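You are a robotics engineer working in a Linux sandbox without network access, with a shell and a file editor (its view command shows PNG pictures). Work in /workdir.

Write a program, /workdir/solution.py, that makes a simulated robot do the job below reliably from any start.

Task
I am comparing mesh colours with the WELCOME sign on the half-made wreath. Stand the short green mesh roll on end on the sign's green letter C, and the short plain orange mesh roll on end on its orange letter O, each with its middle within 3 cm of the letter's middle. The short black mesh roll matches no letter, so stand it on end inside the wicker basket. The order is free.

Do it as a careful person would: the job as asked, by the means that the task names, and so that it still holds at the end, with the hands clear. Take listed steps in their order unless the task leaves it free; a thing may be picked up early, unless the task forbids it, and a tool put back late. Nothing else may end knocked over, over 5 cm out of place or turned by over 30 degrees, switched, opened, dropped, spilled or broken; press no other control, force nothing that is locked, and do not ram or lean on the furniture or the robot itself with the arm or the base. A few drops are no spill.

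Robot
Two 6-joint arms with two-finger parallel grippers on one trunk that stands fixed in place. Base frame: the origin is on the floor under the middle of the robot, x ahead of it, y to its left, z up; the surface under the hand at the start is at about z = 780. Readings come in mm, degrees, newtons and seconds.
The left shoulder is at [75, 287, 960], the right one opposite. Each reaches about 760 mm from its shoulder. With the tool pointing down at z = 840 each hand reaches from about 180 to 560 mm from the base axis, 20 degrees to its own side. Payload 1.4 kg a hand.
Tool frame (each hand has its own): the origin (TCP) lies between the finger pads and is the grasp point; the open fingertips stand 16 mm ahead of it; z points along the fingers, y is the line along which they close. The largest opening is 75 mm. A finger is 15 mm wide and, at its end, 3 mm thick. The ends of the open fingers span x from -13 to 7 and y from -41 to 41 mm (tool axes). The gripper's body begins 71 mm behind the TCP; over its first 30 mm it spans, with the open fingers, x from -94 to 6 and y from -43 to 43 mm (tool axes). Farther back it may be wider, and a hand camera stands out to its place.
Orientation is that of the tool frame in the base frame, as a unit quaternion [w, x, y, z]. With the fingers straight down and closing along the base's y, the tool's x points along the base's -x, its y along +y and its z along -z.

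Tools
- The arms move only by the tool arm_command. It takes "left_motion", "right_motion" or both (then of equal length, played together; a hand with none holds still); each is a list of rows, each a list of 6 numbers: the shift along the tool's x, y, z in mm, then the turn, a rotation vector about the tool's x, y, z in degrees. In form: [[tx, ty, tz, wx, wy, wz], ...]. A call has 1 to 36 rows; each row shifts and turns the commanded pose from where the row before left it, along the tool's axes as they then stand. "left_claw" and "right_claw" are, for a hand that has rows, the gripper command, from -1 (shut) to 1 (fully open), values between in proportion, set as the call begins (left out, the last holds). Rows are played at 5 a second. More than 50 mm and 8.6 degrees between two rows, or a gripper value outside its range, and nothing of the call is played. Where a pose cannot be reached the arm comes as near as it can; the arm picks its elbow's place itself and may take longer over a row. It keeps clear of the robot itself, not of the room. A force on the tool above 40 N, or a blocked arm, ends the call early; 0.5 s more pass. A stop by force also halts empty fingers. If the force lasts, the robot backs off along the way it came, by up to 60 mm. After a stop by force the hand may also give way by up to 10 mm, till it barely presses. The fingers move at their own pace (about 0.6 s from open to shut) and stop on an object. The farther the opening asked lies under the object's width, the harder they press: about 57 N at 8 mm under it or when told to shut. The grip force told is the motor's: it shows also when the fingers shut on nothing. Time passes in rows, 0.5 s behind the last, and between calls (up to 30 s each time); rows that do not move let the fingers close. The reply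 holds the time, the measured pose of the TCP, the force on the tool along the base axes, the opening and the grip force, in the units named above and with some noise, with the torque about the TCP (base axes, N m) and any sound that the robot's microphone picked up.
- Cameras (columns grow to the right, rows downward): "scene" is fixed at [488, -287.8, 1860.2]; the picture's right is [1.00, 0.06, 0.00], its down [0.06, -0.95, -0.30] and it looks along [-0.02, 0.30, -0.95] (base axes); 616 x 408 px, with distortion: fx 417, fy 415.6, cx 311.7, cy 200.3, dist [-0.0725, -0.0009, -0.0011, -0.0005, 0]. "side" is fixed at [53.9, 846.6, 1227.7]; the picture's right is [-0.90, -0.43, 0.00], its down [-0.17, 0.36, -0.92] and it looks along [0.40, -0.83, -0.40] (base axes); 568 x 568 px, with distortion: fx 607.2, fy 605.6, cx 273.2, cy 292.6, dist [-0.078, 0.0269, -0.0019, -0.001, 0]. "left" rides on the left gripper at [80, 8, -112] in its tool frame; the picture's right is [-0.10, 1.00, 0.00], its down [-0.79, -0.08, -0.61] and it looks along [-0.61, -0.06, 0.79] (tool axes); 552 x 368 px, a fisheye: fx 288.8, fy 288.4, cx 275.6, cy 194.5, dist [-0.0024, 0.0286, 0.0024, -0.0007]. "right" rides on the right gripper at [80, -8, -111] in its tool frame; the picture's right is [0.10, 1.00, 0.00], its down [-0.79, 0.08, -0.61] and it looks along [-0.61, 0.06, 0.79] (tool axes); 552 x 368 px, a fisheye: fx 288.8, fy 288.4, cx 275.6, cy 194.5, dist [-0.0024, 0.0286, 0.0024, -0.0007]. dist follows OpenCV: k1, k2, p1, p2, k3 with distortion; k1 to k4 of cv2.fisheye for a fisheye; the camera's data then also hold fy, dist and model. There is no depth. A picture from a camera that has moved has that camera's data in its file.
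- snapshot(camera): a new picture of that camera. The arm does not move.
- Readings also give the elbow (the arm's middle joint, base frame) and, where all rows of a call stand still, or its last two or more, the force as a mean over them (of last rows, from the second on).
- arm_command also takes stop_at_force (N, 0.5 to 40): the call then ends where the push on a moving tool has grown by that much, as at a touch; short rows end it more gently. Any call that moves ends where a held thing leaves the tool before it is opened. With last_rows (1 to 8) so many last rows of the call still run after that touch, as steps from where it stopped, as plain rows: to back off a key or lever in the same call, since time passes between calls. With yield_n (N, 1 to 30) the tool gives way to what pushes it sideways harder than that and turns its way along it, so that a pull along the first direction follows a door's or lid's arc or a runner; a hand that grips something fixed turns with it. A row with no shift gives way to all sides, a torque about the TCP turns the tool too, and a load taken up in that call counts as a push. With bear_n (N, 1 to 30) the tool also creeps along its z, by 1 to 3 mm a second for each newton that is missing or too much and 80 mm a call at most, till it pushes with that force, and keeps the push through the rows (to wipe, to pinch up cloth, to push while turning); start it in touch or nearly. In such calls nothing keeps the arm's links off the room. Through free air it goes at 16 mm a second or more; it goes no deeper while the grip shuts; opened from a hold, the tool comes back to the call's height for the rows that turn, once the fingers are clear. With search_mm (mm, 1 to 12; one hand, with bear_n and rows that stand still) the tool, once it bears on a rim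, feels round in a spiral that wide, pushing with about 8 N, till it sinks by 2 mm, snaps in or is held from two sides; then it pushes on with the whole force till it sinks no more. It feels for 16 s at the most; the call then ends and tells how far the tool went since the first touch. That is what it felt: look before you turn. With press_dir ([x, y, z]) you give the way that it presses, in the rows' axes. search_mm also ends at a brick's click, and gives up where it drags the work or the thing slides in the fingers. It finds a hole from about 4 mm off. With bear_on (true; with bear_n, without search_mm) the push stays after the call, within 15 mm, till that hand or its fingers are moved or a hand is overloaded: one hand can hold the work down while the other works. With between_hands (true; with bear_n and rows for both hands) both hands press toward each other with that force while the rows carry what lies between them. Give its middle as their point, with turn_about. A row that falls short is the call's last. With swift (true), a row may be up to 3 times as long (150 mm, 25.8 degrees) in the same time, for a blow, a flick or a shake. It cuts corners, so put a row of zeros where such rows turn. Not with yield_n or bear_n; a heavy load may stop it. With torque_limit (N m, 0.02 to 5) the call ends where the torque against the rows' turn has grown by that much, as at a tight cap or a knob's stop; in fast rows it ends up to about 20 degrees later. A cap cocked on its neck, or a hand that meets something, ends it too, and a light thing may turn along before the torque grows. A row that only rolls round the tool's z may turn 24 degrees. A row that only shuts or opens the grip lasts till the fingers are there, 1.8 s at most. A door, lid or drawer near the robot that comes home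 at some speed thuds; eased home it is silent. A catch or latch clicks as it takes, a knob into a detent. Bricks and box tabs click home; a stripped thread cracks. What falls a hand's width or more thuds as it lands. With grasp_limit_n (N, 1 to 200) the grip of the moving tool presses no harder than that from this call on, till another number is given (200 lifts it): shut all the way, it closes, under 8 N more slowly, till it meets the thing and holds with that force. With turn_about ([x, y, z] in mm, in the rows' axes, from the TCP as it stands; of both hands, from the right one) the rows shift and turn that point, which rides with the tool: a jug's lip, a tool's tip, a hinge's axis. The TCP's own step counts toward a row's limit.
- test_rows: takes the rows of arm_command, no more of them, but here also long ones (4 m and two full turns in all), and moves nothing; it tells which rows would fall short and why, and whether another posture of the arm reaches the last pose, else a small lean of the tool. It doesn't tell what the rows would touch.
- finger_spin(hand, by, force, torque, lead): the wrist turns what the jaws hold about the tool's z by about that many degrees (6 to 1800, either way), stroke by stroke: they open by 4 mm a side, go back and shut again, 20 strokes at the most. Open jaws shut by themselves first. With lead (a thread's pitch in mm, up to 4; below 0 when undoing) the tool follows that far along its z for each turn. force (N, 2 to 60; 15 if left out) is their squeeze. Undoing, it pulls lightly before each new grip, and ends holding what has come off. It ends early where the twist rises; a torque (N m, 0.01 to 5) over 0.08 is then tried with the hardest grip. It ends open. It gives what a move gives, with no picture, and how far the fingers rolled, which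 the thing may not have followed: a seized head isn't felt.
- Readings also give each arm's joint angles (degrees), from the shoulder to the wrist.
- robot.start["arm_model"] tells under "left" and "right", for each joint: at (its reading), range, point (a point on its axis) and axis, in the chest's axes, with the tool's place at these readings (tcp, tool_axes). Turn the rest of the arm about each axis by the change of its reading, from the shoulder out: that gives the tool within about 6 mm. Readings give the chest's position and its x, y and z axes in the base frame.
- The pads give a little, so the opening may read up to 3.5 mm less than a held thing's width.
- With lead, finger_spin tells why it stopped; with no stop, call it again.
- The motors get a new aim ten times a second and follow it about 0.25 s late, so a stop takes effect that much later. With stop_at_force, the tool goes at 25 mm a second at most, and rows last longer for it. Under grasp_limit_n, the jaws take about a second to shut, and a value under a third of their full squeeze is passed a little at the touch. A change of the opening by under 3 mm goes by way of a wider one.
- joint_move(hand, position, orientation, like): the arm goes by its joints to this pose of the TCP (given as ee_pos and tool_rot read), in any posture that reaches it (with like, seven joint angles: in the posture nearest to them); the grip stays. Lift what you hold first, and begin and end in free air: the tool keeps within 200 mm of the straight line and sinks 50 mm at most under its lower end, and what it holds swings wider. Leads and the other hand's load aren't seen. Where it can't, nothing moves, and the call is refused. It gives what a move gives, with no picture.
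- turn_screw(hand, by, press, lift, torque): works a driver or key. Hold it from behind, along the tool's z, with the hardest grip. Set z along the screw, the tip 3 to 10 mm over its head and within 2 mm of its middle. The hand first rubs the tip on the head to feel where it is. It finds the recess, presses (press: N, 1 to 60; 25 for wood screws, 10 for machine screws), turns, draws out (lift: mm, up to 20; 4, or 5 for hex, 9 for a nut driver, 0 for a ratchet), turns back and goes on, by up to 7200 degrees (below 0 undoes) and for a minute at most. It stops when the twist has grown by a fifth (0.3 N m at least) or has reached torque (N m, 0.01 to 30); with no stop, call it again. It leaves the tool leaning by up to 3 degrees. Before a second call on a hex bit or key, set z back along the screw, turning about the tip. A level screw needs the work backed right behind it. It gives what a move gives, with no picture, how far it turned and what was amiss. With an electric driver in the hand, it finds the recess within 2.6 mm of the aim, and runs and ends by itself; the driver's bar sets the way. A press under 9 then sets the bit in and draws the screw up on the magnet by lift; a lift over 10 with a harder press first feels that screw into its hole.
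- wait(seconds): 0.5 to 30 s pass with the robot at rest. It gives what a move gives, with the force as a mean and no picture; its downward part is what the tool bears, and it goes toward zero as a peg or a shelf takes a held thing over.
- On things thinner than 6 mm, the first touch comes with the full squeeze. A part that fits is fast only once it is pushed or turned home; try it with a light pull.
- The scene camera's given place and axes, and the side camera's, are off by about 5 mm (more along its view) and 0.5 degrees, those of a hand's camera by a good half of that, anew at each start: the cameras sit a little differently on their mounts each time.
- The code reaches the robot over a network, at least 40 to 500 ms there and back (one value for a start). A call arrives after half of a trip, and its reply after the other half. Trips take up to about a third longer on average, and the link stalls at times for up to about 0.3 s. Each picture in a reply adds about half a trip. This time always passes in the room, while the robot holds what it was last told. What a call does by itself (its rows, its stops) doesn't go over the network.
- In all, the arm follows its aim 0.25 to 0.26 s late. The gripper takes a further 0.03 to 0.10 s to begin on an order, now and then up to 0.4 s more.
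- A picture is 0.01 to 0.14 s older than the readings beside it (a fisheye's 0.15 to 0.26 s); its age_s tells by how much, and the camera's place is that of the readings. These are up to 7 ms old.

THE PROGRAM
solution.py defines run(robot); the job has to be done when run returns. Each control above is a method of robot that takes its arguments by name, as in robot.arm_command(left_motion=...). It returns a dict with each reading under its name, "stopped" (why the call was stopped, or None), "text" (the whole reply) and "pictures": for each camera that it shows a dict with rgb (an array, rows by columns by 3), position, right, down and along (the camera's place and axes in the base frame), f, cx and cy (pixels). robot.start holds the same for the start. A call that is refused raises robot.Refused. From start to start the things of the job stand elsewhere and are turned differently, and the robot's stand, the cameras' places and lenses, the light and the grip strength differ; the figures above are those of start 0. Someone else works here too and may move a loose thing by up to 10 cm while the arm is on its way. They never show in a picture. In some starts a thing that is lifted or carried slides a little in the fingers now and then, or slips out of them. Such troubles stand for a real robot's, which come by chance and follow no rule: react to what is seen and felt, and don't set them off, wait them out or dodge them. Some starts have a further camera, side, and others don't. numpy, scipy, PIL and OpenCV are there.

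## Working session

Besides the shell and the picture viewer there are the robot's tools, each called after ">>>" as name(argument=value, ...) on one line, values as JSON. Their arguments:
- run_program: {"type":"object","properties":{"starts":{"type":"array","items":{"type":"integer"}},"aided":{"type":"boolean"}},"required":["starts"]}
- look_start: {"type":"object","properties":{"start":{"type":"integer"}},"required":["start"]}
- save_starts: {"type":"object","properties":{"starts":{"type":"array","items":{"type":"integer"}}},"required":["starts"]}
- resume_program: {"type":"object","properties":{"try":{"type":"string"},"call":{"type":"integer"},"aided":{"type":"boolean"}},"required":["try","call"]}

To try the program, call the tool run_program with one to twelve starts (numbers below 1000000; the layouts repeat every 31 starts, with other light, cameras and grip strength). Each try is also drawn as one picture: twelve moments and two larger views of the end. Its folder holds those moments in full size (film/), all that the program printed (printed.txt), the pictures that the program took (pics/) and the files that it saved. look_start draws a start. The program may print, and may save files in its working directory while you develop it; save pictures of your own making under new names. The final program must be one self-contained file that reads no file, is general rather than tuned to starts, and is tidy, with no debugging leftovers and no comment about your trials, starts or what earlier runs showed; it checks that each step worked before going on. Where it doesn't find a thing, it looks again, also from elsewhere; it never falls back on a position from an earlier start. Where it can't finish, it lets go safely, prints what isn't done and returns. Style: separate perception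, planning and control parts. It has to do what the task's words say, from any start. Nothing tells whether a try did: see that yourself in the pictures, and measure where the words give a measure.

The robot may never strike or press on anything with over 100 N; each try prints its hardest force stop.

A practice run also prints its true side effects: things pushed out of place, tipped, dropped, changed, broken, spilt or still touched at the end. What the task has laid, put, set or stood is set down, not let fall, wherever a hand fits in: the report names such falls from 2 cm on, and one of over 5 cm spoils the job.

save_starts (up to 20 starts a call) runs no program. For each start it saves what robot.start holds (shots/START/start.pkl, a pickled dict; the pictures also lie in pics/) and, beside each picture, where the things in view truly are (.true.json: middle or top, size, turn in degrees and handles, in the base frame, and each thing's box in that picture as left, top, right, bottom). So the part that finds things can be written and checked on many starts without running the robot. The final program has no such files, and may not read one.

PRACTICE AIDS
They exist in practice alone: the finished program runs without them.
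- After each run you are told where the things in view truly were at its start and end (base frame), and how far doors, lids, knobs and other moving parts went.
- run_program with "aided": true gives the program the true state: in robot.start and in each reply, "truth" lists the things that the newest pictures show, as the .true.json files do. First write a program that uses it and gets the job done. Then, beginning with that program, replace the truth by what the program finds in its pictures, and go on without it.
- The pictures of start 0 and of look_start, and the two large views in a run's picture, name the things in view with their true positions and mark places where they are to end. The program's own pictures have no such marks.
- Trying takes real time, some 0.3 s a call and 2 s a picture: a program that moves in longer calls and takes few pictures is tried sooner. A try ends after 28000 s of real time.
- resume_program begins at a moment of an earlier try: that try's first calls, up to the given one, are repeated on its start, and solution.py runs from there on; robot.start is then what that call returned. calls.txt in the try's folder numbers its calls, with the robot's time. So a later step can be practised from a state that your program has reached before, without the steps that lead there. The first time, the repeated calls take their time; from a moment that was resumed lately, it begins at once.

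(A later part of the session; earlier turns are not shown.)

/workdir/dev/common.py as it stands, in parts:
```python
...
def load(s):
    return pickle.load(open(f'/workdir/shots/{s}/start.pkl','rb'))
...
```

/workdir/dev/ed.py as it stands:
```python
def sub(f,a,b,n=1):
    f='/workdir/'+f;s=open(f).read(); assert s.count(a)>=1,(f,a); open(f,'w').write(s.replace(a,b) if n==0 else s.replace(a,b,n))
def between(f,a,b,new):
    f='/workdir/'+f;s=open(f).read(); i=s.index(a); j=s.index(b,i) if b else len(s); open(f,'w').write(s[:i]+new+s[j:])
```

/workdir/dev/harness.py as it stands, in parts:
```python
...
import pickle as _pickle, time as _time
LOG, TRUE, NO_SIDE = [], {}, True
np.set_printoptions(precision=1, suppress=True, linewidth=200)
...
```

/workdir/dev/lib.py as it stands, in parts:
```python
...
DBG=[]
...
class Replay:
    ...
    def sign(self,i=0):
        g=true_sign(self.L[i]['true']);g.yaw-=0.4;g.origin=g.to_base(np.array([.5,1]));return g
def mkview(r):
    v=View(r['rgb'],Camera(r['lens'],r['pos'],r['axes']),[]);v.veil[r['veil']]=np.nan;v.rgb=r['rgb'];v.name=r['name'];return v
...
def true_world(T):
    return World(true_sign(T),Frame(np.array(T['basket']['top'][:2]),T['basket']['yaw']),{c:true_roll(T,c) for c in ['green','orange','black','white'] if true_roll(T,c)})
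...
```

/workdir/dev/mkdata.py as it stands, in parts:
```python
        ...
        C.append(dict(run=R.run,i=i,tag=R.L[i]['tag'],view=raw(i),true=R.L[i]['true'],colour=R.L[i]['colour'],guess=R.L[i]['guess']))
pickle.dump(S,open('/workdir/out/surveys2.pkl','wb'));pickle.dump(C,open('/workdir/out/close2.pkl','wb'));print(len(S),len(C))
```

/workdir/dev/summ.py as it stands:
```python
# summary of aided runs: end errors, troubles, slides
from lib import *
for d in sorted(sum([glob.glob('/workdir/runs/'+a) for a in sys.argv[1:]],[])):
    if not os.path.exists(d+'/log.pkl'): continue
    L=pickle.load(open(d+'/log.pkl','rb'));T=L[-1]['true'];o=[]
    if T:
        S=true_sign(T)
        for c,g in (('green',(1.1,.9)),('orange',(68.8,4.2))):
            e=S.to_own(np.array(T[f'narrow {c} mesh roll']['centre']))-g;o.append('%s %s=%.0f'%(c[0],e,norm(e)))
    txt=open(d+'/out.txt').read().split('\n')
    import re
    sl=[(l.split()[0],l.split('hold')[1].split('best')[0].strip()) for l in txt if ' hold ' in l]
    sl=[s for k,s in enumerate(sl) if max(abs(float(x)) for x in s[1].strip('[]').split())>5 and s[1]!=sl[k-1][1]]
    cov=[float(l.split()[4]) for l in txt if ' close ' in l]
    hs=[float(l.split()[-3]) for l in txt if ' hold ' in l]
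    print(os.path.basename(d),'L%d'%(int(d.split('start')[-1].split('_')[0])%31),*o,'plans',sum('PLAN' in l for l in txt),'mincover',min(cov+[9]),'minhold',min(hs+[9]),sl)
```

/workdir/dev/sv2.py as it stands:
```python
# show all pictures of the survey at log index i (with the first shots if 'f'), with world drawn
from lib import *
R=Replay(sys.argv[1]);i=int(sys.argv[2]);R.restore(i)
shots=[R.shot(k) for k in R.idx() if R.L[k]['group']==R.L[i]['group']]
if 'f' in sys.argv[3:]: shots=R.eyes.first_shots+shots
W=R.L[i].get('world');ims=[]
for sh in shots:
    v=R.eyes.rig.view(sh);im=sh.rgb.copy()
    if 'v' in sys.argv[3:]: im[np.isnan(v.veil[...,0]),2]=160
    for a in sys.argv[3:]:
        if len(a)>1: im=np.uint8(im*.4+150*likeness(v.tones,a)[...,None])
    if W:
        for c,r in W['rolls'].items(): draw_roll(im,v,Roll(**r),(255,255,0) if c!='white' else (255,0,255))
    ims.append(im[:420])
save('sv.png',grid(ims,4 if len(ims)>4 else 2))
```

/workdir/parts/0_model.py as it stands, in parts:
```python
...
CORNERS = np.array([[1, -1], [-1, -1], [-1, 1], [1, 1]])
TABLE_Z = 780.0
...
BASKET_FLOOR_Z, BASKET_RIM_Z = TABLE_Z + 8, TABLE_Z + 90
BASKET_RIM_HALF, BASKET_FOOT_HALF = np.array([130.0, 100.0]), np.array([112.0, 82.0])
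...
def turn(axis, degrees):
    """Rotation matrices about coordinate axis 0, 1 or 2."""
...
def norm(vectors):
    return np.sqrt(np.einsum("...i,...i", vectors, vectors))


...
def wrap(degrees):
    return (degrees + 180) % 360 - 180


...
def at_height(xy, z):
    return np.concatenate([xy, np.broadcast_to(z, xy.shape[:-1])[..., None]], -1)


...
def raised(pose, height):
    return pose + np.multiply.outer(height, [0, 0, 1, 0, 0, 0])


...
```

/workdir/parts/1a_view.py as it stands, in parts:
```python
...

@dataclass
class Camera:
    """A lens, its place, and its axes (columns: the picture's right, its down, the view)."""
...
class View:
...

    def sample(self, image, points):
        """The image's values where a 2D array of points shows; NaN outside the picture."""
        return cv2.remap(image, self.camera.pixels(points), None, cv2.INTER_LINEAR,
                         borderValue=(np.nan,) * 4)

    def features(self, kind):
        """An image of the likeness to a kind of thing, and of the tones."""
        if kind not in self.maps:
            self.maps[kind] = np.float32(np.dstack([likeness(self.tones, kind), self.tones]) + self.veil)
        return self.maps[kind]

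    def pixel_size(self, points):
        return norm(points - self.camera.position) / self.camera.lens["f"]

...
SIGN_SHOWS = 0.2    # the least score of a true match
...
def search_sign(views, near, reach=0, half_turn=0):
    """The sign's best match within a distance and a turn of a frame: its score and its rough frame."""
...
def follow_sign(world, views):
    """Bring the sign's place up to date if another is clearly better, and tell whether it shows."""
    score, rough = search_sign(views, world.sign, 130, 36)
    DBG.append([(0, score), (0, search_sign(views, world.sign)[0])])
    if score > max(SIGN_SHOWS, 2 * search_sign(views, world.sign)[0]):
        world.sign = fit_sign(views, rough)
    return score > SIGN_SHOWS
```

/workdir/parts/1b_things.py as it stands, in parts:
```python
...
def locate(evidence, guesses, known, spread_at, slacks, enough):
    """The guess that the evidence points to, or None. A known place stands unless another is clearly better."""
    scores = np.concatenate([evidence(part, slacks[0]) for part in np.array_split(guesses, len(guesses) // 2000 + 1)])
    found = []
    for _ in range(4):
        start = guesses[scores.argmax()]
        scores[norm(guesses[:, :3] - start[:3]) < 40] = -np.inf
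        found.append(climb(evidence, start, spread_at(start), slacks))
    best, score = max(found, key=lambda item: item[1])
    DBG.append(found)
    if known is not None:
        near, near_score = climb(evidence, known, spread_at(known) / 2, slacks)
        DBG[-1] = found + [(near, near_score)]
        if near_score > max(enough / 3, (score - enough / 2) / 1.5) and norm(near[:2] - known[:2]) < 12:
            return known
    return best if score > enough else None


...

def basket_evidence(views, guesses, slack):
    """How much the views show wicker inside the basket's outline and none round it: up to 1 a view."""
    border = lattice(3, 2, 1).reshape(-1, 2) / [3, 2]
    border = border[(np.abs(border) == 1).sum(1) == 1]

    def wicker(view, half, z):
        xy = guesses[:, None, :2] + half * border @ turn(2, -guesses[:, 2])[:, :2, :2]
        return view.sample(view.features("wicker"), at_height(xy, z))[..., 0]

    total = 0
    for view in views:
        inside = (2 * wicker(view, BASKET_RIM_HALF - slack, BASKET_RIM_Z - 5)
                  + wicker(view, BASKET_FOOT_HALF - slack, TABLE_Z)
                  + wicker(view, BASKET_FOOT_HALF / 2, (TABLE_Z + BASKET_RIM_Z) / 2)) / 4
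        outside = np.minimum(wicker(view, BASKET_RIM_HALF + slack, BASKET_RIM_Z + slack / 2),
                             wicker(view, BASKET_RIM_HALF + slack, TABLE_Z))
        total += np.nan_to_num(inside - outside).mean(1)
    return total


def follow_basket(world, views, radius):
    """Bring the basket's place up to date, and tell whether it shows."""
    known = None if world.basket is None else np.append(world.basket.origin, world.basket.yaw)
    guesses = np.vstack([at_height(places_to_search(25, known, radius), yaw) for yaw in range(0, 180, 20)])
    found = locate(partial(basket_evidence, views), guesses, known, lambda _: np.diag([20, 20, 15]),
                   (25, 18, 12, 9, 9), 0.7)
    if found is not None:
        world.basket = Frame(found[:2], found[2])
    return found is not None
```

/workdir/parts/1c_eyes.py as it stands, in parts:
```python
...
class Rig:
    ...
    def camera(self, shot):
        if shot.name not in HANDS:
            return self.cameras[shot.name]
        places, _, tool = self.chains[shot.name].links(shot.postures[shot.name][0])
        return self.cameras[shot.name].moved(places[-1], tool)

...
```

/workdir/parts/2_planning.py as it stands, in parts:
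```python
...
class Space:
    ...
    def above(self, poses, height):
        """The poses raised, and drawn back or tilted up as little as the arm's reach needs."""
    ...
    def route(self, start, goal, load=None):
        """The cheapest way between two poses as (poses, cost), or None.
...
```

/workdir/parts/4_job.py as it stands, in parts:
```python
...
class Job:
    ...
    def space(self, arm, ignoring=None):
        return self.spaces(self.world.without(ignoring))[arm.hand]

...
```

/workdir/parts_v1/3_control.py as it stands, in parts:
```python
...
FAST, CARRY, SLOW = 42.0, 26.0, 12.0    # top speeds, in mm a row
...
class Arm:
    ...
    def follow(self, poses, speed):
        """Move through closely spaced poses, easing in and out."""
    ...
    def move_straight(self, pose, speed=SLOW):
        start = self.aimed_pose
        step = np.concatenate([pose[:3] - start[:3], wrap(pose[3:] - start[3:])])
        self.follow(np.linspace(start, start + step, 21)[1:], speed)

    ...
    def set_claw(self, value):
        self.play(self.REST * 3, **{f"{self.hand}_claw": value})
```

>>> run_program(starts=[212,213,214,215,216,217,218,219,220,221,222,223], aided=true)

```text
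start 212: the program ran to its end; ended at 305 s after 174 calls; force stops 0; side effects: none; picture: runs/017_start212/film.png
truly, at the start (base frame, mm): narrow black mesh roll middle [450.0, 49.0, 850.0], turned -84.0 degrees; basket top [335.0, 270.0, 788.0], turned -53.0 degrees; narrow green mesh roll middle [453.0, -116.0, 851.0], turned -71.0 degrees; welcome sign middle [713.0, -78.0, 801.0], turned -84.0 degrees; narrow orange mesh roll middle [431.0, -329.0, 850.0], turned -3.0 degrees; sign face top [725.0, -199.0, 803.0], turned -85.0 degrees; narrow white mesh roll middle [367.0, -450.0, 850.0], turned -90.0 degrees; curl basket middle [335.0, 270.0, 825.0], turned -53.0 degrees; flat striped mesh piece middle [562.0, 600.0, 782.0], its own corners [[467.0, 727.0, 787.0], [467.0, 473.0, 790.0], [657.0, 473.0, 790.0], [657.0, 727.0, 787.0]], 100% lying open
truly, at the end (base frame, mm): narrow black mesh roll middle [380.0, 255.0, 858.0], turned -60.0 degrees; basket top [335.0, 270.0, 788.0], turned -53.0 degrees; narrow green mesh roll middle [708.0, -68.0, 873.0], turned -77.0 degrees; welcome sign middle [713.0, -78.0, 801.0], turned -84.0 degrees; narrow orange mesh roll middle [723.0, -154.0, 873.0], turned 75.0 degrees; sign face top [725.0, -199.0, 803.0], turned -85.0 degrees; narrow white mesh roll middle [367.0, -450.0, 850.0], turned -90.0 degrees; curl basket middle [335.0, 270.0, 825.0], turned -53.0 degrees
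Done: all three rolls stand in their places.
cpu 106 s, 70 pictures

start 213: the program ran to its end; ended at 312 s after 174 calls; force stops 0; side effects: none; picture: runs/017_start213/film.png
truly, at the start (base frame, mm): narrow black mesh roll middle [327.0, 129.0, 850.0], turned -93.0 degrees; basket top [374.0, 496.0, 788.0], turned 106.0 degrees; narrow green mesh roll middle [306.0, 54.0, 850.0], turned 176.0 degrees; welcome sign middle [763.0, 22.0, 801.0], turned -84.0 degrees; narrow orange mesh roll middle [384.0, -70.0, 850.0], turned -78.0 degrees; sign face top [774.0, -99.0, 803.0], turned -85.0 degrees; narrow white mesh roll middle [385.0, -258.0, 850.0], turned -90.0 degrees; curl basket middle [374.0, 496.0, 825.0], turned 106.0 degrees
truly, at the end (base frame, mm): narrow black mesh roll middle [368.0, 501.0, 858.0], turned 33.0 degrees; basket top [374.0, 496.0, 788.0], turned 106.0 degrees; narrow green mesh roll middle [761.0, 32.0, 873.0], turned -148.0 degrees; welcome sign middle [763.0, 22.0, 801.0], turned -84.0 degrees; narrow orange mesh roll middle [770.0, -51.0, 873.0], turned -90.0 degrees; sign face top [774.0, -99.0, 803.0], turned -85.0 degrees; narrow white mesh roll middle [385.0, -258.0, 850.0], turned -90.0 degrees; curl basket middle [374.0, 496.0, 825.0], turned 106.0 degrees
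Done: all three rolls stand in their places.
cpu 115 s, 70 pictures

start 214: the program ran to its end; ended at 384 s after 176 calls; force stops 0; side effects: none; picture: runs/017_start214/film.png
truly, at the start (base frame, mm): narrow black mesh roll middle [357.0, 18.0, 850.0], turned 67.0 degrees; basket top [441.0, 232.0, 789.0], turned -78.0 degrees; narrow green mesh roll middle [287.0, -110.0, 850.0], turned -76.0 degrees; welcome sign middle [763.0, -128.0, 801.0], turned -84.0 degrees; narrow orange mesh roll middle [504.0, -170.0, 850.0], turned -5.0 degrees; sign face top [774.0, -249.0, 803.0], turned -85.0 degrees; narrow white mesh roll middle [385.0, -402.0, 850.0], turned -90.0 degrees; curl basket middle [441.0, 232.0, 826.0], turned -78.0 degrees; flat striped mesh piece middle [612.0, 550.0, 782.0], its own corners [[517.0, 677.0, 787.0], [517.0, 423.0, 790.0], [707.0, 423.0, 790.0], [708.0, 677.0, 787.0]], 100% lying open
truly, at the end (base frame, mm): narrow black mesh roll middle [432.0, 231.0, 859.0], turned 103.0 degrees; basket top [441.0, 232.0, 789.0], turned -78.0 degrees; narrow green mesh roll middle [756.0, -116.0, 873.0], turned -168.0 degrees; welcome sign middle [763.0, -128.0, 801.0], turned -84.0 degrees; narrow orange mesh roll middle [781.0, -201.0, 873.0], turned -10.0 degrees; sign face top [774.0, -249.0, 803.0], turned -85.0 degrees; narrow white mesh roll middle [385.0, -402.0, 850.0], turned -90.0 degrees; curl basket middle [441.0, 232.0, 826.0], turned -78.0 degrees
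Done: all three rolls stand in their places.
cpu 109 s, 70 pictures

start 215: the program ran to its end; ended at 297 s after 174 calls; force stops 0; side effects: none; picture: runs/017_start215/film.png
truly, at the start (base frame, mm): narrow black mesh roll middle [346.0, 254.0, 850.0], turned -9.0 degrees; basket top [419.0, 531.0, 788.0], turned 46.0 degrees; narrow green mesh roll middle [528.0, 274.0, 850.0], turned 126.0 degrees; welcome sign middle [813.0, 222.0, 801.0], turned -84.0 degrees; narrow orange mesh roll middle [405.0, 48.0, 850.0], turned 89.0 degrees; sign face top [825.0, 101.0, 803.0], turned -85.0 degrees; narrow white mesh roll middle [435.0, -208.0, 850.0], turned -90.0 degrees; curl basket middle [419.0, 531.0, 825.0], turned 46.0 degrees
truly, at the end (base frame, mm): narrow black mesh roll middle [419.0, 530.0, 858.0], turned 34.0 degrees; narrow green mesh roll middle [808.0, 235.0, 873.0], turned 126.0 degrees; welcome sign middle [813.0, 222.0, 801.0], turned -84.0 degrees; narrow orange mesh roll middle [815.0, 146.0, 873.0], turned 120.0 degrees; sign face top [825.0, 101.0, 803.0], turned -85.0 degrees; narrow white mesh roll middle [435.0, -208.0, 850.0], turned -90.0 degrees; curl basket middle [419.0, 531.0, 825.0], turned 46.0 degrees
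Done: all three rolls stand in their places.
cpu 105 s, 70 pictures

start 216: the program ran to its end; ended at 348 s after 177 calls; force stops 0; side effects: none; picture: runs/017_start216/film.png
truly, at the start (base frame, mm): narrow black mesh roll middle [493.0, 86.0, 850.0], turned 41.0 degrees; basket top [704.0, 245.0, 788.0], turned 135.0 degrees; narrow green mesh roll middle [389.0, 64.0, 850.0], turned -135.0 degrees; welcome sign middle [732.0, -277.0, 801.0], turned -129.0 degrees; narrow orange mesh roll middle [343.0, -63.0, 850.0], turned -9.0 degrees; sign face top [654.0, -370.0, 803.0], turned -130.0 degrees; narrow white mesh roll middle [414.0, -197.0, 850.0], turned -135.0 degrees
truly, at the end (base frame, mm): narrow black mesh roll middle [690.0, 244.0, 858.0], turned 71.0 degrees; basket top [704.0, 245.0, 788.0], turned 135.0 degrees; narrow green mesh roll middle [739.0, -268.0, 873.0], turned -129.0 degrees; welcome sign middle [732.0, -277.0, 801.0], turned -129.0 degrees; narrow orange mesh roll middle [690.0, -336.0, 873.0], turned -27.0 degrees; sign face top [654.0, -370.0, 803.0], turned -130.0 degrees; narrow white mesh roll middle [414.0, -197.0, 850.0], turned -135.0 degrees
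Done: all three rolls stand in their places.
cpu 115 s, 70 pictures

start 217: the program ran to its end; ended at 361 s after 183 calls; force stops 0; side effects: none; picture: runs/017_start217/film.png
truly, at the start (base frame, mm): narrow black mesh roll middle [447.0, -10.0, 850.0], turned -52.0 degrees; basket top [383.0, 312.0, 788.0], turned 109.0 degrees; narrow green mesh roll middle [390.0, -92.0, 850.0], turned 89.0 degrees; welcome sign middle [763.0, -28.0, 801.0], turned -84.0 degrees; narrow orange mesh roll middle [461.0, -304.0, 850.0], turned 127.0 degrees; sign face top [775.0, -149.0, 803.0], turned -85.0 degrees; narrow white mesh roll middle [385.0, -487.0, 850.0], turned -90.0 degrees; curl basket middle [383.0, 312.0, 825.0], turned 109.0 degrees
truly, at the end (base frame, mm): narrow black mesh roll middle [384.0, 324.0, 858.0], turned -76.0 degrees; basket top [383.0, 312.0, 788.0], turned 109.0 degrees; narrow green mesh roll middle [751.0, -17.0, 873.0], turned 109.0 degrees; welcome sign middle [763.0, -28.0, 801.0], turned -84.0 degrees; narrow orange mesh roll middle [772.0, -101.0, 873.0], turned 145.0 degrees; sign face top [775.0, -149.0, 803.0], turned -85.0 degrees; narrow white mesh roll middle [385.0, -487.0, 850.0], turned -90.0 degrees; curl basket middle [383.0, 312.0, 825.0], turned 109.0 degrees
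Done: all three rolls stand in their places.
cpu 105 s, 70 pictures

start 218: the program ran to its end; ended at 347 s after 182 calls; force stops 0; side effects: none; picture: runs/017_start218/film.png
truly, at the start (base frame, mm): narrow black mesh roll middle [547.0, -23.0, 850.0], turned 54.0 degrees; basket top [433.0, 166.0, 788.0], turned -16.0 degrees; narrow green mesh roll middle [422.0, -114.0, 850.0], turned 13.0 degrees; welcome sign middle [813.0, -178.0, 801.0], turned -84.0 degrees; narrow orange mesh roll middle [344.0, -177.0, 850.0], turned 104.0 degrees; sign face top [824.0, -299.0, 803.0], turned -85.0 degrees; curl basket middle [433.0, 166.0, 825.0], turned -16.0 degrees; narrow white mesh roll middle [435.0, -496.0, 850.0], turned -90.0 degrees
truly, at the end (base frame, mm): narrow black mesh roll middle [433.0, 165.0, 858.0], turned 66.0 degrees; basket top [433.0, 166.0, 788.0], turned -16.0 degrees; narrow green mesh roll middle [814.0, -165.0, 873.0], turned -7.0 degrees; welcome sign middle [813.0, -178.0, 801.0], turned -84.0 degrees; narrow orange mesh roll middle [818.0, -252.0, 873.0], turned 53.0 degrees; sign face top [824.0, -299.0, 803.0], turned -85.0 degrees; narrow white mesh roll middle [435.0, -496.0, 850.0], turned -90.0 degrees; curl basket middle [433.0, 166.0, 825.0], turned -16.0 degrees
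Done: all three rolls stand in their places.
cpu 105 s, 70 pictures

start 219: the program ran to its end; ended at 330 s after 178 calls; force stops 0; side effects: none; picture: runs/017_start219/film.png
truly, at the start (base frame, mm): narrow black mesh roll middle [444.0, -13.0, 850.0], turned 67.0 degrees; basket top [403.0, 413.0, 788.0], turned 11.0 degrees; narrow green mesh roll middle [313.0, 92.0, 850.0], turned 118.0 degrees; welcome sign middle [763.0, 72.0, 801.0], turned -84.0 degrees; narrow orange mesh roll middle [367.0, -170.0, 850.0], turned -92.0 degrees; sign face top [774.0, -49.0, 803.0], turned -85.0 degrees; narrow white mesh roll middle [385.0, -370.0, 850.0], turned -90.0 degrees; curl basket middle [403.0, 413.0, 825.0], turned 11.0 degrees
truly, at the end (base frame, mm): narrow black mesh roll middle [400.0, 405.0, 858.0], turned 121.0 degrees; basket top [403.0, 413.0, 788.0], turned 11.0 degrees; narrow green mesh roll middle [761.0, 85.0, 873.0], turned 148.0 degrees; welcome sign middle [763.0, 72.0, 801.0], turned -84.0 degrees; narrow orange mesh roll middle [765.0, -4.0, 873.0], turned -62.0 degrees; sign face top [775.0, -49.0, 803.0], turned -85.0 degrees; narrow white mesh roll middle [385.0, -370.0, 850.0], turned -90.0 degrees; curl basket middle [403.0, 413.0, 825.0], turned 11.0 degrees
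Done: all three rolls stand in their places.
cpu 104 s, 70 pictures

start 220: the simulator could not run this start; take another

start 221: the program ran to its end; ended at 389 s after 192 calls; force stops 0; side effects: none; picture: runs/017_start221/film.png
truly, at the start (base frame, mm): narrow black mesh roll middle [441.0, 186.0, 850.0], turned 52.0 degrees; basket top [422.0, 364.0, 789.0], turned 7.0 degrees; narrow green mesh roll middle [413.0, 1.0, 850.0], turned 27.0 degrees; welcome sign middle [763.0, 72.0, 801.0], turned -84.0 degrees; narrow orange mesh roll middle [323.0, -183.0, 850.0], turned -93.0 degrees; sign face top [774.0, -49.0, 803.0], turned -85.0 degrees; curl basket middle [422.0, 364.0, 826.0], turned 7.0 degrees; narrow white mesh roll middle [324.0, -300.0, 850.0], turned -90.0 degrees
truly, at the end (base frame, mm): narrow black mesh roll middle [423.0, 360.0, 859.0], turned 88.0 degrees; basket top [422.0, 364.0, 789.0], turned 7.0 degrees; narrow green mesh roll middle [744.0, 73.0, 873.0], turned 35.0 degrees; welcome sign middle [763.0, 72.0, 801.0], turned -84.0 degrees; narrow orange mesh roll middle [777.0, -6.0, 873.0], turned -59.0 degrees; sign face top [775.0, -49.0, 803.0], turned -85.0 degrees; narrow white mesh roll middle [324.0, -300.0, 850.0], turned -90.0 degrees; curl basket middle [422.0, 364.0, 826.0], turned 7.0 degrees
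Done: all three rolls stand in their places.
cpu 114 s, 80 pictures

start 222: the program ran to its end; ended at 331 s after 177 calls; force stops 0; side effects: none; picture: runs/017_start222/film.png
truly, at the start (base frame, mm): narrow black mesh roll middle [404.0, 194.0, 850.0], turned 162.0 degrees; basket top [218.0, 659.0, 788.0], turned 119.0 degrees; narrow green mesh roll middle [361.0, -11.0, 850.0], turned -25.0 degrees; welcome sign middle [713.0, 22.0, 801.0], turned -84.0 degrees; narrow orange mesh roll middle [371.0, -123.0, 850.0], turned 84.0 degrees; sign face top [724.0, -99.0, 803.0], turned -85.0 degrees; curl basket middle [218.0, 659.0, 825.0], turned 119.0 degrees; narrow white mesh roll middle [335.0, -401.0, 850.0], turned -90.0 degrees; flat striped mesh piece middle [562.0, 700.0, 782.0], its own corners [[467.0, 827.0, 787.0], [467.0, 573.0, 790.0], [657.0, 573.0, 790.0], [658.0, 827.0, 787.0]], 100% lying open
truly, at the end (base frame, mm): narrow black mesh roll middle [224.0, 667.0, 858.0], turned -113.0 degrees; narrow green mesh roll middle [715.0, 32.0, 873.0], turned -25.0 degrees; welcome sign middle [713.0, 22.0, 801.0], turned -84.0 degrees; narrow orange mesh roll middle [722.0, -52.0, 873.0], turned 72.0 degrees; sign face top [724.0, -99.0, 803.0], turned -85.0 degrees; narrow white mesh roll middle [335.0, -401.0, 850.0], turned -90.0 degrees
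Done: all three rolls stand in their places.
cpu 111 s, 70 pictures

start 223: the program ran to its end; ended at 373 s after 179 calls; force stops 0; side effects: none; picture: runs/017_start223/film.png
truly, at the start (base frame, mm): narrow black mesh roll middle [466.0, -73.0, 850.0], turned 14.0 degrees; basket top [392.0, 172.0, 788.0], turned 150.0 degrees; narrow green mesh roll middle [320.0, -145.0, 850.0], turned 179.0 degrees; welcome sign middle [763.0, -28.0, 801.0], turned -84.0 degrees; narrow orange mesh roll middle [439.0, -339.0, 850.0], turned 145.0 degrees; sign face top [774.0, -149.0, 803.0], turned -85.0 degrees; curl basket middle [392.0, 172.0, 825.0], turned 150.0 degrees; narrow white mesh roll middle [385.0, -505.0, 850.0], turned -90.0 degrees
truly, at the end (base frame, mm): narrow black mesh roll middle [393.0, 173.0, 858.0], turned 31.0 degrees; basket top [392.0, 172.0, 788.0], turned 150.0 degrees; narrow green mesh roll middle [757.0, -19.0, 873.0], turned -157.0 degrees; welcome sign middle [763.0, -28.0, 801.0], turned -84.0 degrees; narrow orange mesh roll middle [773.0, -102.0, 873.0], turned 168.0 degrees; sign face top [774.0, -149.0, 803.0], turned -85.0 degrees; narrow white mesh roll middle [385.0, -505.0, 850.0], turned -90.0 degrees; curl basket middle [392.0, 172.0, 825.0], turned 150.0 degrees
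Done: all three rolls stand in their places.
cpu 107 s, 70 pictures
```

```bash
cd /workdir/dev && python3 summ.py '017*'; cd ..; grep -h -m1 'survey' runs/017*/out.txt | sed 's/.*white \(\[[^]]*\]\).*\/\([^/]*\)$/\1 \2/'
```

```text
017_start212 L26 g [-11.6  -4.8]=13 o [ 7.8 -2.2]=8 plans 3 mincover 0.56 minhold 0.85 []
017_start213 L27 g [-11.3  -1.8]=11 o [ 4.5 -4.9]=7 plans 3 mincover 0.57 minhold 0.86 []
017_start214 L28 g [-13.8  -6.6]=15 o [ 5.7  6.1]=8 plans 3 mincover 0.58 minhold 0.84 []
017_start215 L29 g [-14.6  -4.5]=15 o [  7.  -10.2]=12 plans 3 mincover 0.61 minhold 0.84 []
017_start216 L30 g [-12.5  -1.1]=13 o [ 3.5  0.3]=3 plans 3 mincover 0.5 minhold 0.79 []
017_start217 L0 g [-13.3 -11.7]=18 o [ 4.7 -2.9]=6 plans 3 mincover 0.41 minhold 0.88 []
017_start218 L1 g [-13.9   1.5]=14 o [ 5.3 -7. ]=9 plans 3 mincover 0.62 minhold 0.75 []
017_start219 L2 g [-14.2  -1.5]=14 o [  7.  -10.2]=12 plans 3 mincover 0.43 minhold 0.88 []
017_start221 L4 g [ -4.1 -19.7]=20 o [ 10.2   1.6]=10 plans 3 mincover 0.46 minhold 0.78 []
017_start222 L5 g [-10.8   2.1]=11 o [ 5.7 -3. ]=6 plans 3 mincover 0.4 minhold 0.88 []
017_start223 L6 g [-10.7  -5.9]=12 o [ 5.8 -2. ]=6 plans 3 mincover 0.52 minhold 0.89 []
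[-14.5   5.    0. ]  4.1 0.6
[-2.5  0.5  0. ]  5.7 0.6
[ 2.5 -5.5  0. ]  3.4 0.6
[ 0. -2.  0.]  5.9 0.6
[-4.  2.  0.]  5.0 0.6
[-7.5 -3.   0. ]  4.3 0.6
[-12.5   3.5   0. ]  1.5 0.6
[2.5 5.  0. ]  2.0 0.6
[-4. -5.  0.]  4.9 0.6
[-2.5  6.   0. ]  3.9 0.6
[-7.5 -2.5  0. ]  4.0 0.6
```

```bash
cd /workdir; grep -h 'survey\|PLAN' runs/017_start212/out.txt | sed 's/green.*basket/basket/' | cut -c1-200; grep -h 'survey\|PLAN\|hold' runs/017_start221/out.txt | sed 's/green \[.*basket/basket/' | cut -c1-160; grep -h -m1 'survey' runs/01[67]*/out.txt | sed 's/.*basket \(\[[^]]*\]\) sign \(\[[^]]*\]\) | [^/]*\/\([^/]*\).*/\1 \2 \3/'
```

```text
44 survey [] basket [-8.3  2.6  0.2] sign [ -3.    0.3 -85. ] | 2.8 2.0 / 3.3 3.3 3.3 3.3 / 7.3 3.3 3.6 2.8 / 6.2 3.0 2.2 2.2 / 5.8 2.5 2.0 1.8 / 4.1 0.6
46 PLAN green right 1.0 [ 440.1 -119.8  887.6   24.     0.3   23.2] [704.3 -68.3 912.   18.    0.   25. ] True [-11.  -0.]
88 survey [] orange [-9.7 -1.9 -2. ] black [-5.5  1.7 -0.9] white [-14.5   5.    0. ] basket [36.  -9.7 88.1] sign [ -3.    0.3 -85. ] | 1.0 0.8 / 1.5 1.5 1.5 1.4 1.2 / 2.6 1.1 1.2 1.1 2.6 / 2.5 1.5 1
88 PLAN black left 2.8 [440.8  53.6 889.2 -36.   -0.2  55.5] [366.1 261.3 898.  -12.    0.   55. ] True [-366.4 -308.2]
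131 survey [] orange [-9.7 -1.9 -2. ] white [-14.5   5.    0. ] basket [-16.4   0.8   9.1] sign [ -3.    0.3 -85. ] | 1.0 0.8 / 1.4 1.4 1.4 1.4 1.3 / 2.6 1.3 1.1 1.1 2.6 / 2.5 1.4 1.5 1.3 2.5 / 1.6 1.
131 PLAN orange right 4.4 [ 416.8 -329.4  888.   -18.    -0.1   15.3] [ 715.2 -156.6  912.    54.     0.    15. ] True [75.2  1.5]
174 survey [] white [-14.5   5.    0. ] basket [-16.4   0.8   9.1] sign [ -3.    0.3 -85. ] | 0.8 0.7 / 1.4 1.4 1.4 1.3 1.4 / 2.7 1.2 1.1 2.6 2.7 / 2.2 1.1 1.3 1.2 2.3 / 1.5 1.2 1.2 0.7 1.6 / 1.4 2.7
44 survey [] basket [-10.    1.4   4. ] sign [ -3.4   3.4 -84.1] | 3.0 2.4 / 4.2 4.2 4.2 4.3 / 9.5 2.6 2.3 3.0 / 7.2 2.1 1.3 7.1 / 6.6 1.8 0.8 6.2 / 4.9 0.6
46 PLAN orange left 3.3 [ 315.7 -181.1  889.4  -54.    -1.8   11.3] [760.7   4.2 912.7 -24.    0.1   8. ] True [75.2  1.6]
66  hold [0. 0. 0.] best [0. 0. 0.] 0.96 old 0.96
73  hold [-3.  -1.4  0.6] best [-3.  -1.4  0.6] 0.78 old 0.25
75  hold [-3.  -1.4  0.6] best [-3.  -1.6  0.4] 0.79 old 0.79
82  hold [-3.  -1.4  0.6] best [-3.  -1.4  0.6] 0.79 old 0.79
89  hold [-3.  -1.4  0.6] best [-3.  -1.4  0.6] 0.78 old 0.78
98 survey [] basket [-10.    1.4   4. ] sign [ -3.4   3.4 -84.1] | 1.2 1.0 / 1.6 1.6 1.6 1.6 1.6 / 4.0 1.3 1.2 1.6 4.0 / 2.8 1.3 0.8 1.1 2.6 / 2.9 1.3 0.8 0.5 3
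98 PLAN black left 2.9 [429.9 190.3 887.3 -24.    3.   65.9] [407.1 364.4 898.   12.    0.   65. ] True [-324.1 -316.2]
118  hold [0. 0. 0.] best [0. 0. 0.] 0.96 old 0.96
125  hold [0. 0. 0.] best [-0.8  0.8  0.4] 0.90 old 0.90
132  hold [0. 0. 0.] best [-0.4  0.4  0. ] 0.91 old 0.91
141 survey [] basket [-10.    1.4   4. ] sign [ -3.4   3.4 -84.1] | 1.3 1.1 / 1.6 1.6 1.6 1.6 1.6 / 4.0 1.2 1.6 1.2 4.0 / 2.7 1.1 1.0 1.2 2.6 / 2.0 0.8 1.1 0.7 
141 PLAN green left 3.4 [402.5   3.2 888.3 -42.   -0.7  16.4] [754.7  89.6 912.  -42.    0.   15. ] True [-11.   0.]
162  hold [0. 0. 0.] best [0. 0. 0.] 0.97 old 0.97
169  hold [0. 0. 0.] best [-0.4 -1.  -0.8] 0.85 old 0.76
171  hold [0. 0. 0.] best [-0.4 -0.8 -0.8] 0.85 old 0.75
178  hold [0. 0. 0.] best [ 0.  -1.6 -2. ] 0.87 old 0.77
183  hold [0. 0. 0.] best [-0.4 -1.2 -0.8] 0.87 old 0.77
192 survey [] white [-4. -5.  0.] orange [-8.1  5.6  7.7] black [-6.2  7.5  1.1] basket [-10.    1.4   4. ] sign [-20.5  -6.8 -84.6] | 0.9 0.8 / 1.6 1.6 1.6 1.6
[ 8.2  6.5 -0.2] [  4.4   1.6 -84.5]  4.9 4.9 4.9 4.9 
[ 2.2 -2.4  0.2] [ -3.   -3.6 -84.7]  4.9 4.9 4.9 2.5 
[ 4.5  0.2 -1.3] [  4.3   0.  -84.6]  5.6 5.6 5.6 5.6 
[ 2.9 -0.4  1.6] [  9.8   1.3 -84.6]  6.2 6.1 6.1 6.2 
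[-2.7  0.   4.6] [ -3.9   2.7 -84.5]  5.9 5.9 5.8 5.9 
[-0.8 -4.1  0.3] [  4.7  -0.9 -84.2]  6.0 6.0 6.0 6.0 
[-6.  -1.1 -0.2] [ -2.7   0.7 -84.7]  5.8 5.7 5.7 5.7 
[-2.3  2.4 -0.2] [  2.4   2.1 -84.4]  5.8 5.8 5.7 5.7 
[-9.1  1.1 -0.5] [ -0.1  -0.8 -84.3]  5.0 5.0 5.0 5.0 
[-8.9 -3.1 -0.5] [ -8.   -1.7 -84.8]  4.1 4.1 4.1 4.1 
[-7.7  7.2  2.1] [ -5.1   0.5 -84.4]  5.5 5.5 5.5 5.5 
[-3.9 -0.8 -2.3] [  5.8  -3.  -84.6]  5.0 5.0 5.0 4.9 
[-8.3  2.6  0.2] [ -3.    0.3 -85. ]  3.3 3.3 3.3 3.3 
[ 1.8 -2.9 -1. ] [  6.9  -3.7 -85. ]  3.8 3.8 3.8 3.8 
[ 4.8 -1.3 -2.8] [ 13.7  -1.  -84.4]  4.7 4.7 4.7 4.7 
[ 5.4 -1.7  2.5] [  8.5  -0.5 -84.6]  4.4 4.4 4.4 4.2 
[-11.7   7.1   3.2] [   1.1    5.1 -128.8]  4.4 4.4 4.4 4.4 
[-0.6  5.6 -1.3] [  1.3   1.2 -84.7]  3.1 3.1 3.2 3.2 
[-5.4  0.2 -2.7] [ -0.1   0.  -84.6]  4.9 4.9 4.9 4.9 
[ 7.3 -1.3  0.5] [ 12.1   2.4 -84.4]  4.2 4.2 4.2 4.2 
[-10.    1.4   4. ] [ -3.4   3.4 -84.1]  4.2 4.2 4.2 4.3 
[11.4  9.6 -4.2] [  9.7  -2.  -84.8]  3.1 3.2 3.2 3.1 
[-3.1  1.6  6.3] [ -1.1  -0.3 -84.6]  4.1 4.1 4.0 4.1 
```

```bash
cd /workdir/dev; python3 sv2.py 017_start212 88 wicker
```

```text
(no output)
```

View /workdir/out/sv.png

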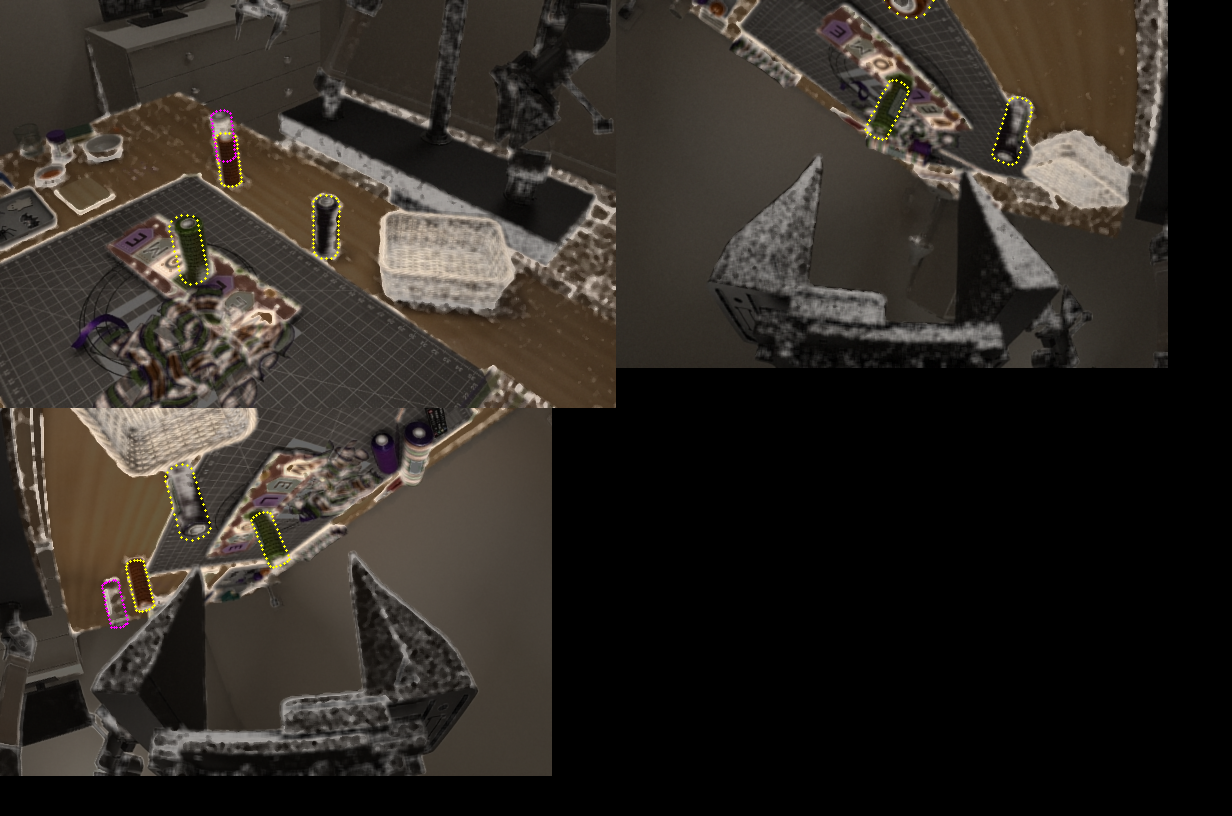

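```bash
cd /workdir/dev; python3 mkdata.py '01[567]*' ; python3 - <<'E'
from ed import *
f='parts/1b_things.py'
between(f,'def basket_evidence','def follow_basket','''def basket_evidence(views, guesses, slack):
    """How much the views show wicker inside the basket's outline and none round it: up to 1 a view."""
    halves = np.array([BASKET_RIM_HALF, BASKET_FOOT_HALF])[:, None, None] - [[16, 0], [0, 16]]
    xy = guesses[:, None, :2] + (halves * CORNERS[:, None]).reshape(-1, 2) @ turn(2, -guesses[:, 2])[:, :2, :2]
    corners = at_height(xy, np.repeat([BASKET_RIM_Z, TABLE_Z], 8))
    spokes = np.float32(turn(2, np.arange(0, 360, 6.0))[:, :2, 0])
    total = 0
    for view in views:
        pixels = view.camera.pixels(corners)
        middle = pixels.mean(1, keepdims=True)
        extents = ((pixels - middle) @ spokes.T).max(1, keepdims=True)
        radii = 1 / (spokes[::2] @ spokes.T / (extents + 1e-6)).max(-1, keepdims=True)
        depth = 1 + slack / view.pixel_size(corners.mean(1))[:, None, None]
        core, inside, outside = (read(view.features("wicker"), middle + radius * spokes[::2])[..., 0]
                                 for radius in (radii / 2, radii - depth, radii + depth))
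        total += np.nan_to_num((core + 2 * inside) / 3 - outside).mean(1)
    return total


''')
f='parts/1a_view.py'
between(f,'    def sample','    def features','''    def sample(self, image, points):
        return read(image, self.camera.pixels(points))

''')
sub(f,'@dataclass\nclass Camera','''def read(image, pixels):
    """The image's values at a 2D array of pixels; NaN outside the picture."""
    return cv2.remap(image, np.float32(pixels), None, cv2.INTER_LINEAR, borderValue=(np.nan,) * 4)


@dataclass
class Camera''')
E
cat > t_bask.py <<'E'
from lib import *
import lib
from multiprocessing import Pool
cv2.setNumThreads(1)
S=pickle.load(open('/workdir/out/surveys2.pkl','rb'))[::3]
if 'old' in sys.argv:
    s=open('/workdir/parts_v1/1b_things.py').read();exec(s[s.index('def basket_evidence'):s.index('def follow_basket')],lib.__dict__)
def one(k):
    s=S[k];V=[mkview(r) for r in s['views'] if r['name']!='side'];W=true_world(s['true']);t=np.r_[W.basket.origin,W.basket.yaw]
    t0=time.time();follow_basket(W,V,130 if 'glance' in s['tag'] else np.inf);t0=time.time()-t0
    b=max(DBG[-1],key=lambda x:x[1]);n=DBG[-1][-1]
    r=[norm(b[0][:2]-t[:2]),abs(wrap(2*(b[0][2]-t[2])))/2,b[1],norm(n[0][:2]-t[:2]),n[1],t0]
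    if r[0]>20 and 'old' not in sys.argv: print(s['run'],s['i'],s['tag'],np.array(r))
    return r
res=np.array(Pool(2).map(one,range(len(S))));print(len(S),np.percentile(res,[0,10,50,90,97,100],axis=0))
E
python3 t_bask.py old; python3 t_bask.py
```

```text
338 376
113 [[  0.8   0.    0.7   0.5   0.7   0.3]
 [  3.3   0.3   1.1   3.3   1.1   0.4]
 [  7.1   1.6   1.6   6.4   1.6   0.5]
 [ 13.9   4.9   2.3  13.3   2.3   1.1]
 [ 20.4   7.9   2.4  16.5   2.4   1.1]
 [ 39.3  20.9   2.5  19.6   2.5   1.3]]
017_start222 51 transfer/pick/glance [ 22.1   0.2   0.9  21.    0.9   0.5]
017_start222 96 transfer/pick/glance [ 21.1   0.2   1.3  20.2   1.3   0.5]
017_start222 138 transfer/pick/glance [ 20.2   0.1   1.4  17.8   1.4   0.5]
113 [[  0.4   0.    0.7   0.2   0.7   0.3]
 [  3.    0.2   1.2   2.9   1.2   0.3]
 [  5.8   1.1   1.6   5.8   1.6   0.6]
 [ 12.9   3.    2.2  12.9   2.2   1.3]
 [ 17.9   3.4   2.3  17.4   2.3   1.3]
 [ 22.1   3.8   2.4  21.    2.4   1.4]]
```

```bash
cd /workdir/dev; python3 - <<'E'
from ed import *
f='parts/1b_things.py'
sub(f,"norm(near[:2] - known[:2]) < 12:","norm(near[:2] - known[:2]) < 3 * slacks[-1]:")
f='parts/1a_view.py'
sub(f,"    if score > max(SIGN_SHOWS, 2 * search_sign(views, world.sign)[0]):\n","    if score > max(SIGN_SHOWS, 2 * search_sign(views, world.sign)[0]) and norm(rough.origin - world.sign.origin) > 30:\n")
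sub('dev/harness.py',"NO_SIDE = [], {}, True","NO_SIDE = [], {}, False")
E
cat > drop.py <<'E'


# ---- practice only: lose the roll part-way through a carry
_go = Job.go
_drops = {'n': 0}
def _dropping_go(self, arm, goal, load=None):
    if load is not None:
        rng = _drops.setdefault('rng', np.random.default_rng(int(self.eyes.first_shots[0].rgb.sum())))
        when = _drops.setdefault('when', rng.integers(3))
        _drops['n'] += 1
        if _drops['n'] - 1 == when:
            way = self.space(arm).route(arm.aimed_pose, goal, load)[0]
            k = int(len(way) * rng.uniform(0.05, 0.9))
            arm.follow(way[:k + 2], CARRY)
            arm.move_straight(self.space(arm).above(arm.aimed_pose + [0, 0, 0, 0, rng.uniform(-12, 12), 22], 1))
            print('DROP at', arm.pose)
            arm.set_claw(1); arm.follow(raised(way[k:], 0), CARRY); arm.set_claw(-1)
            return
    _go(self, arm, goal, load)
Job.go = _dropping_go
E
cd ..; ./build.sh dev/harness.py dev/drop.py
```

```text
1719 solution.py
```

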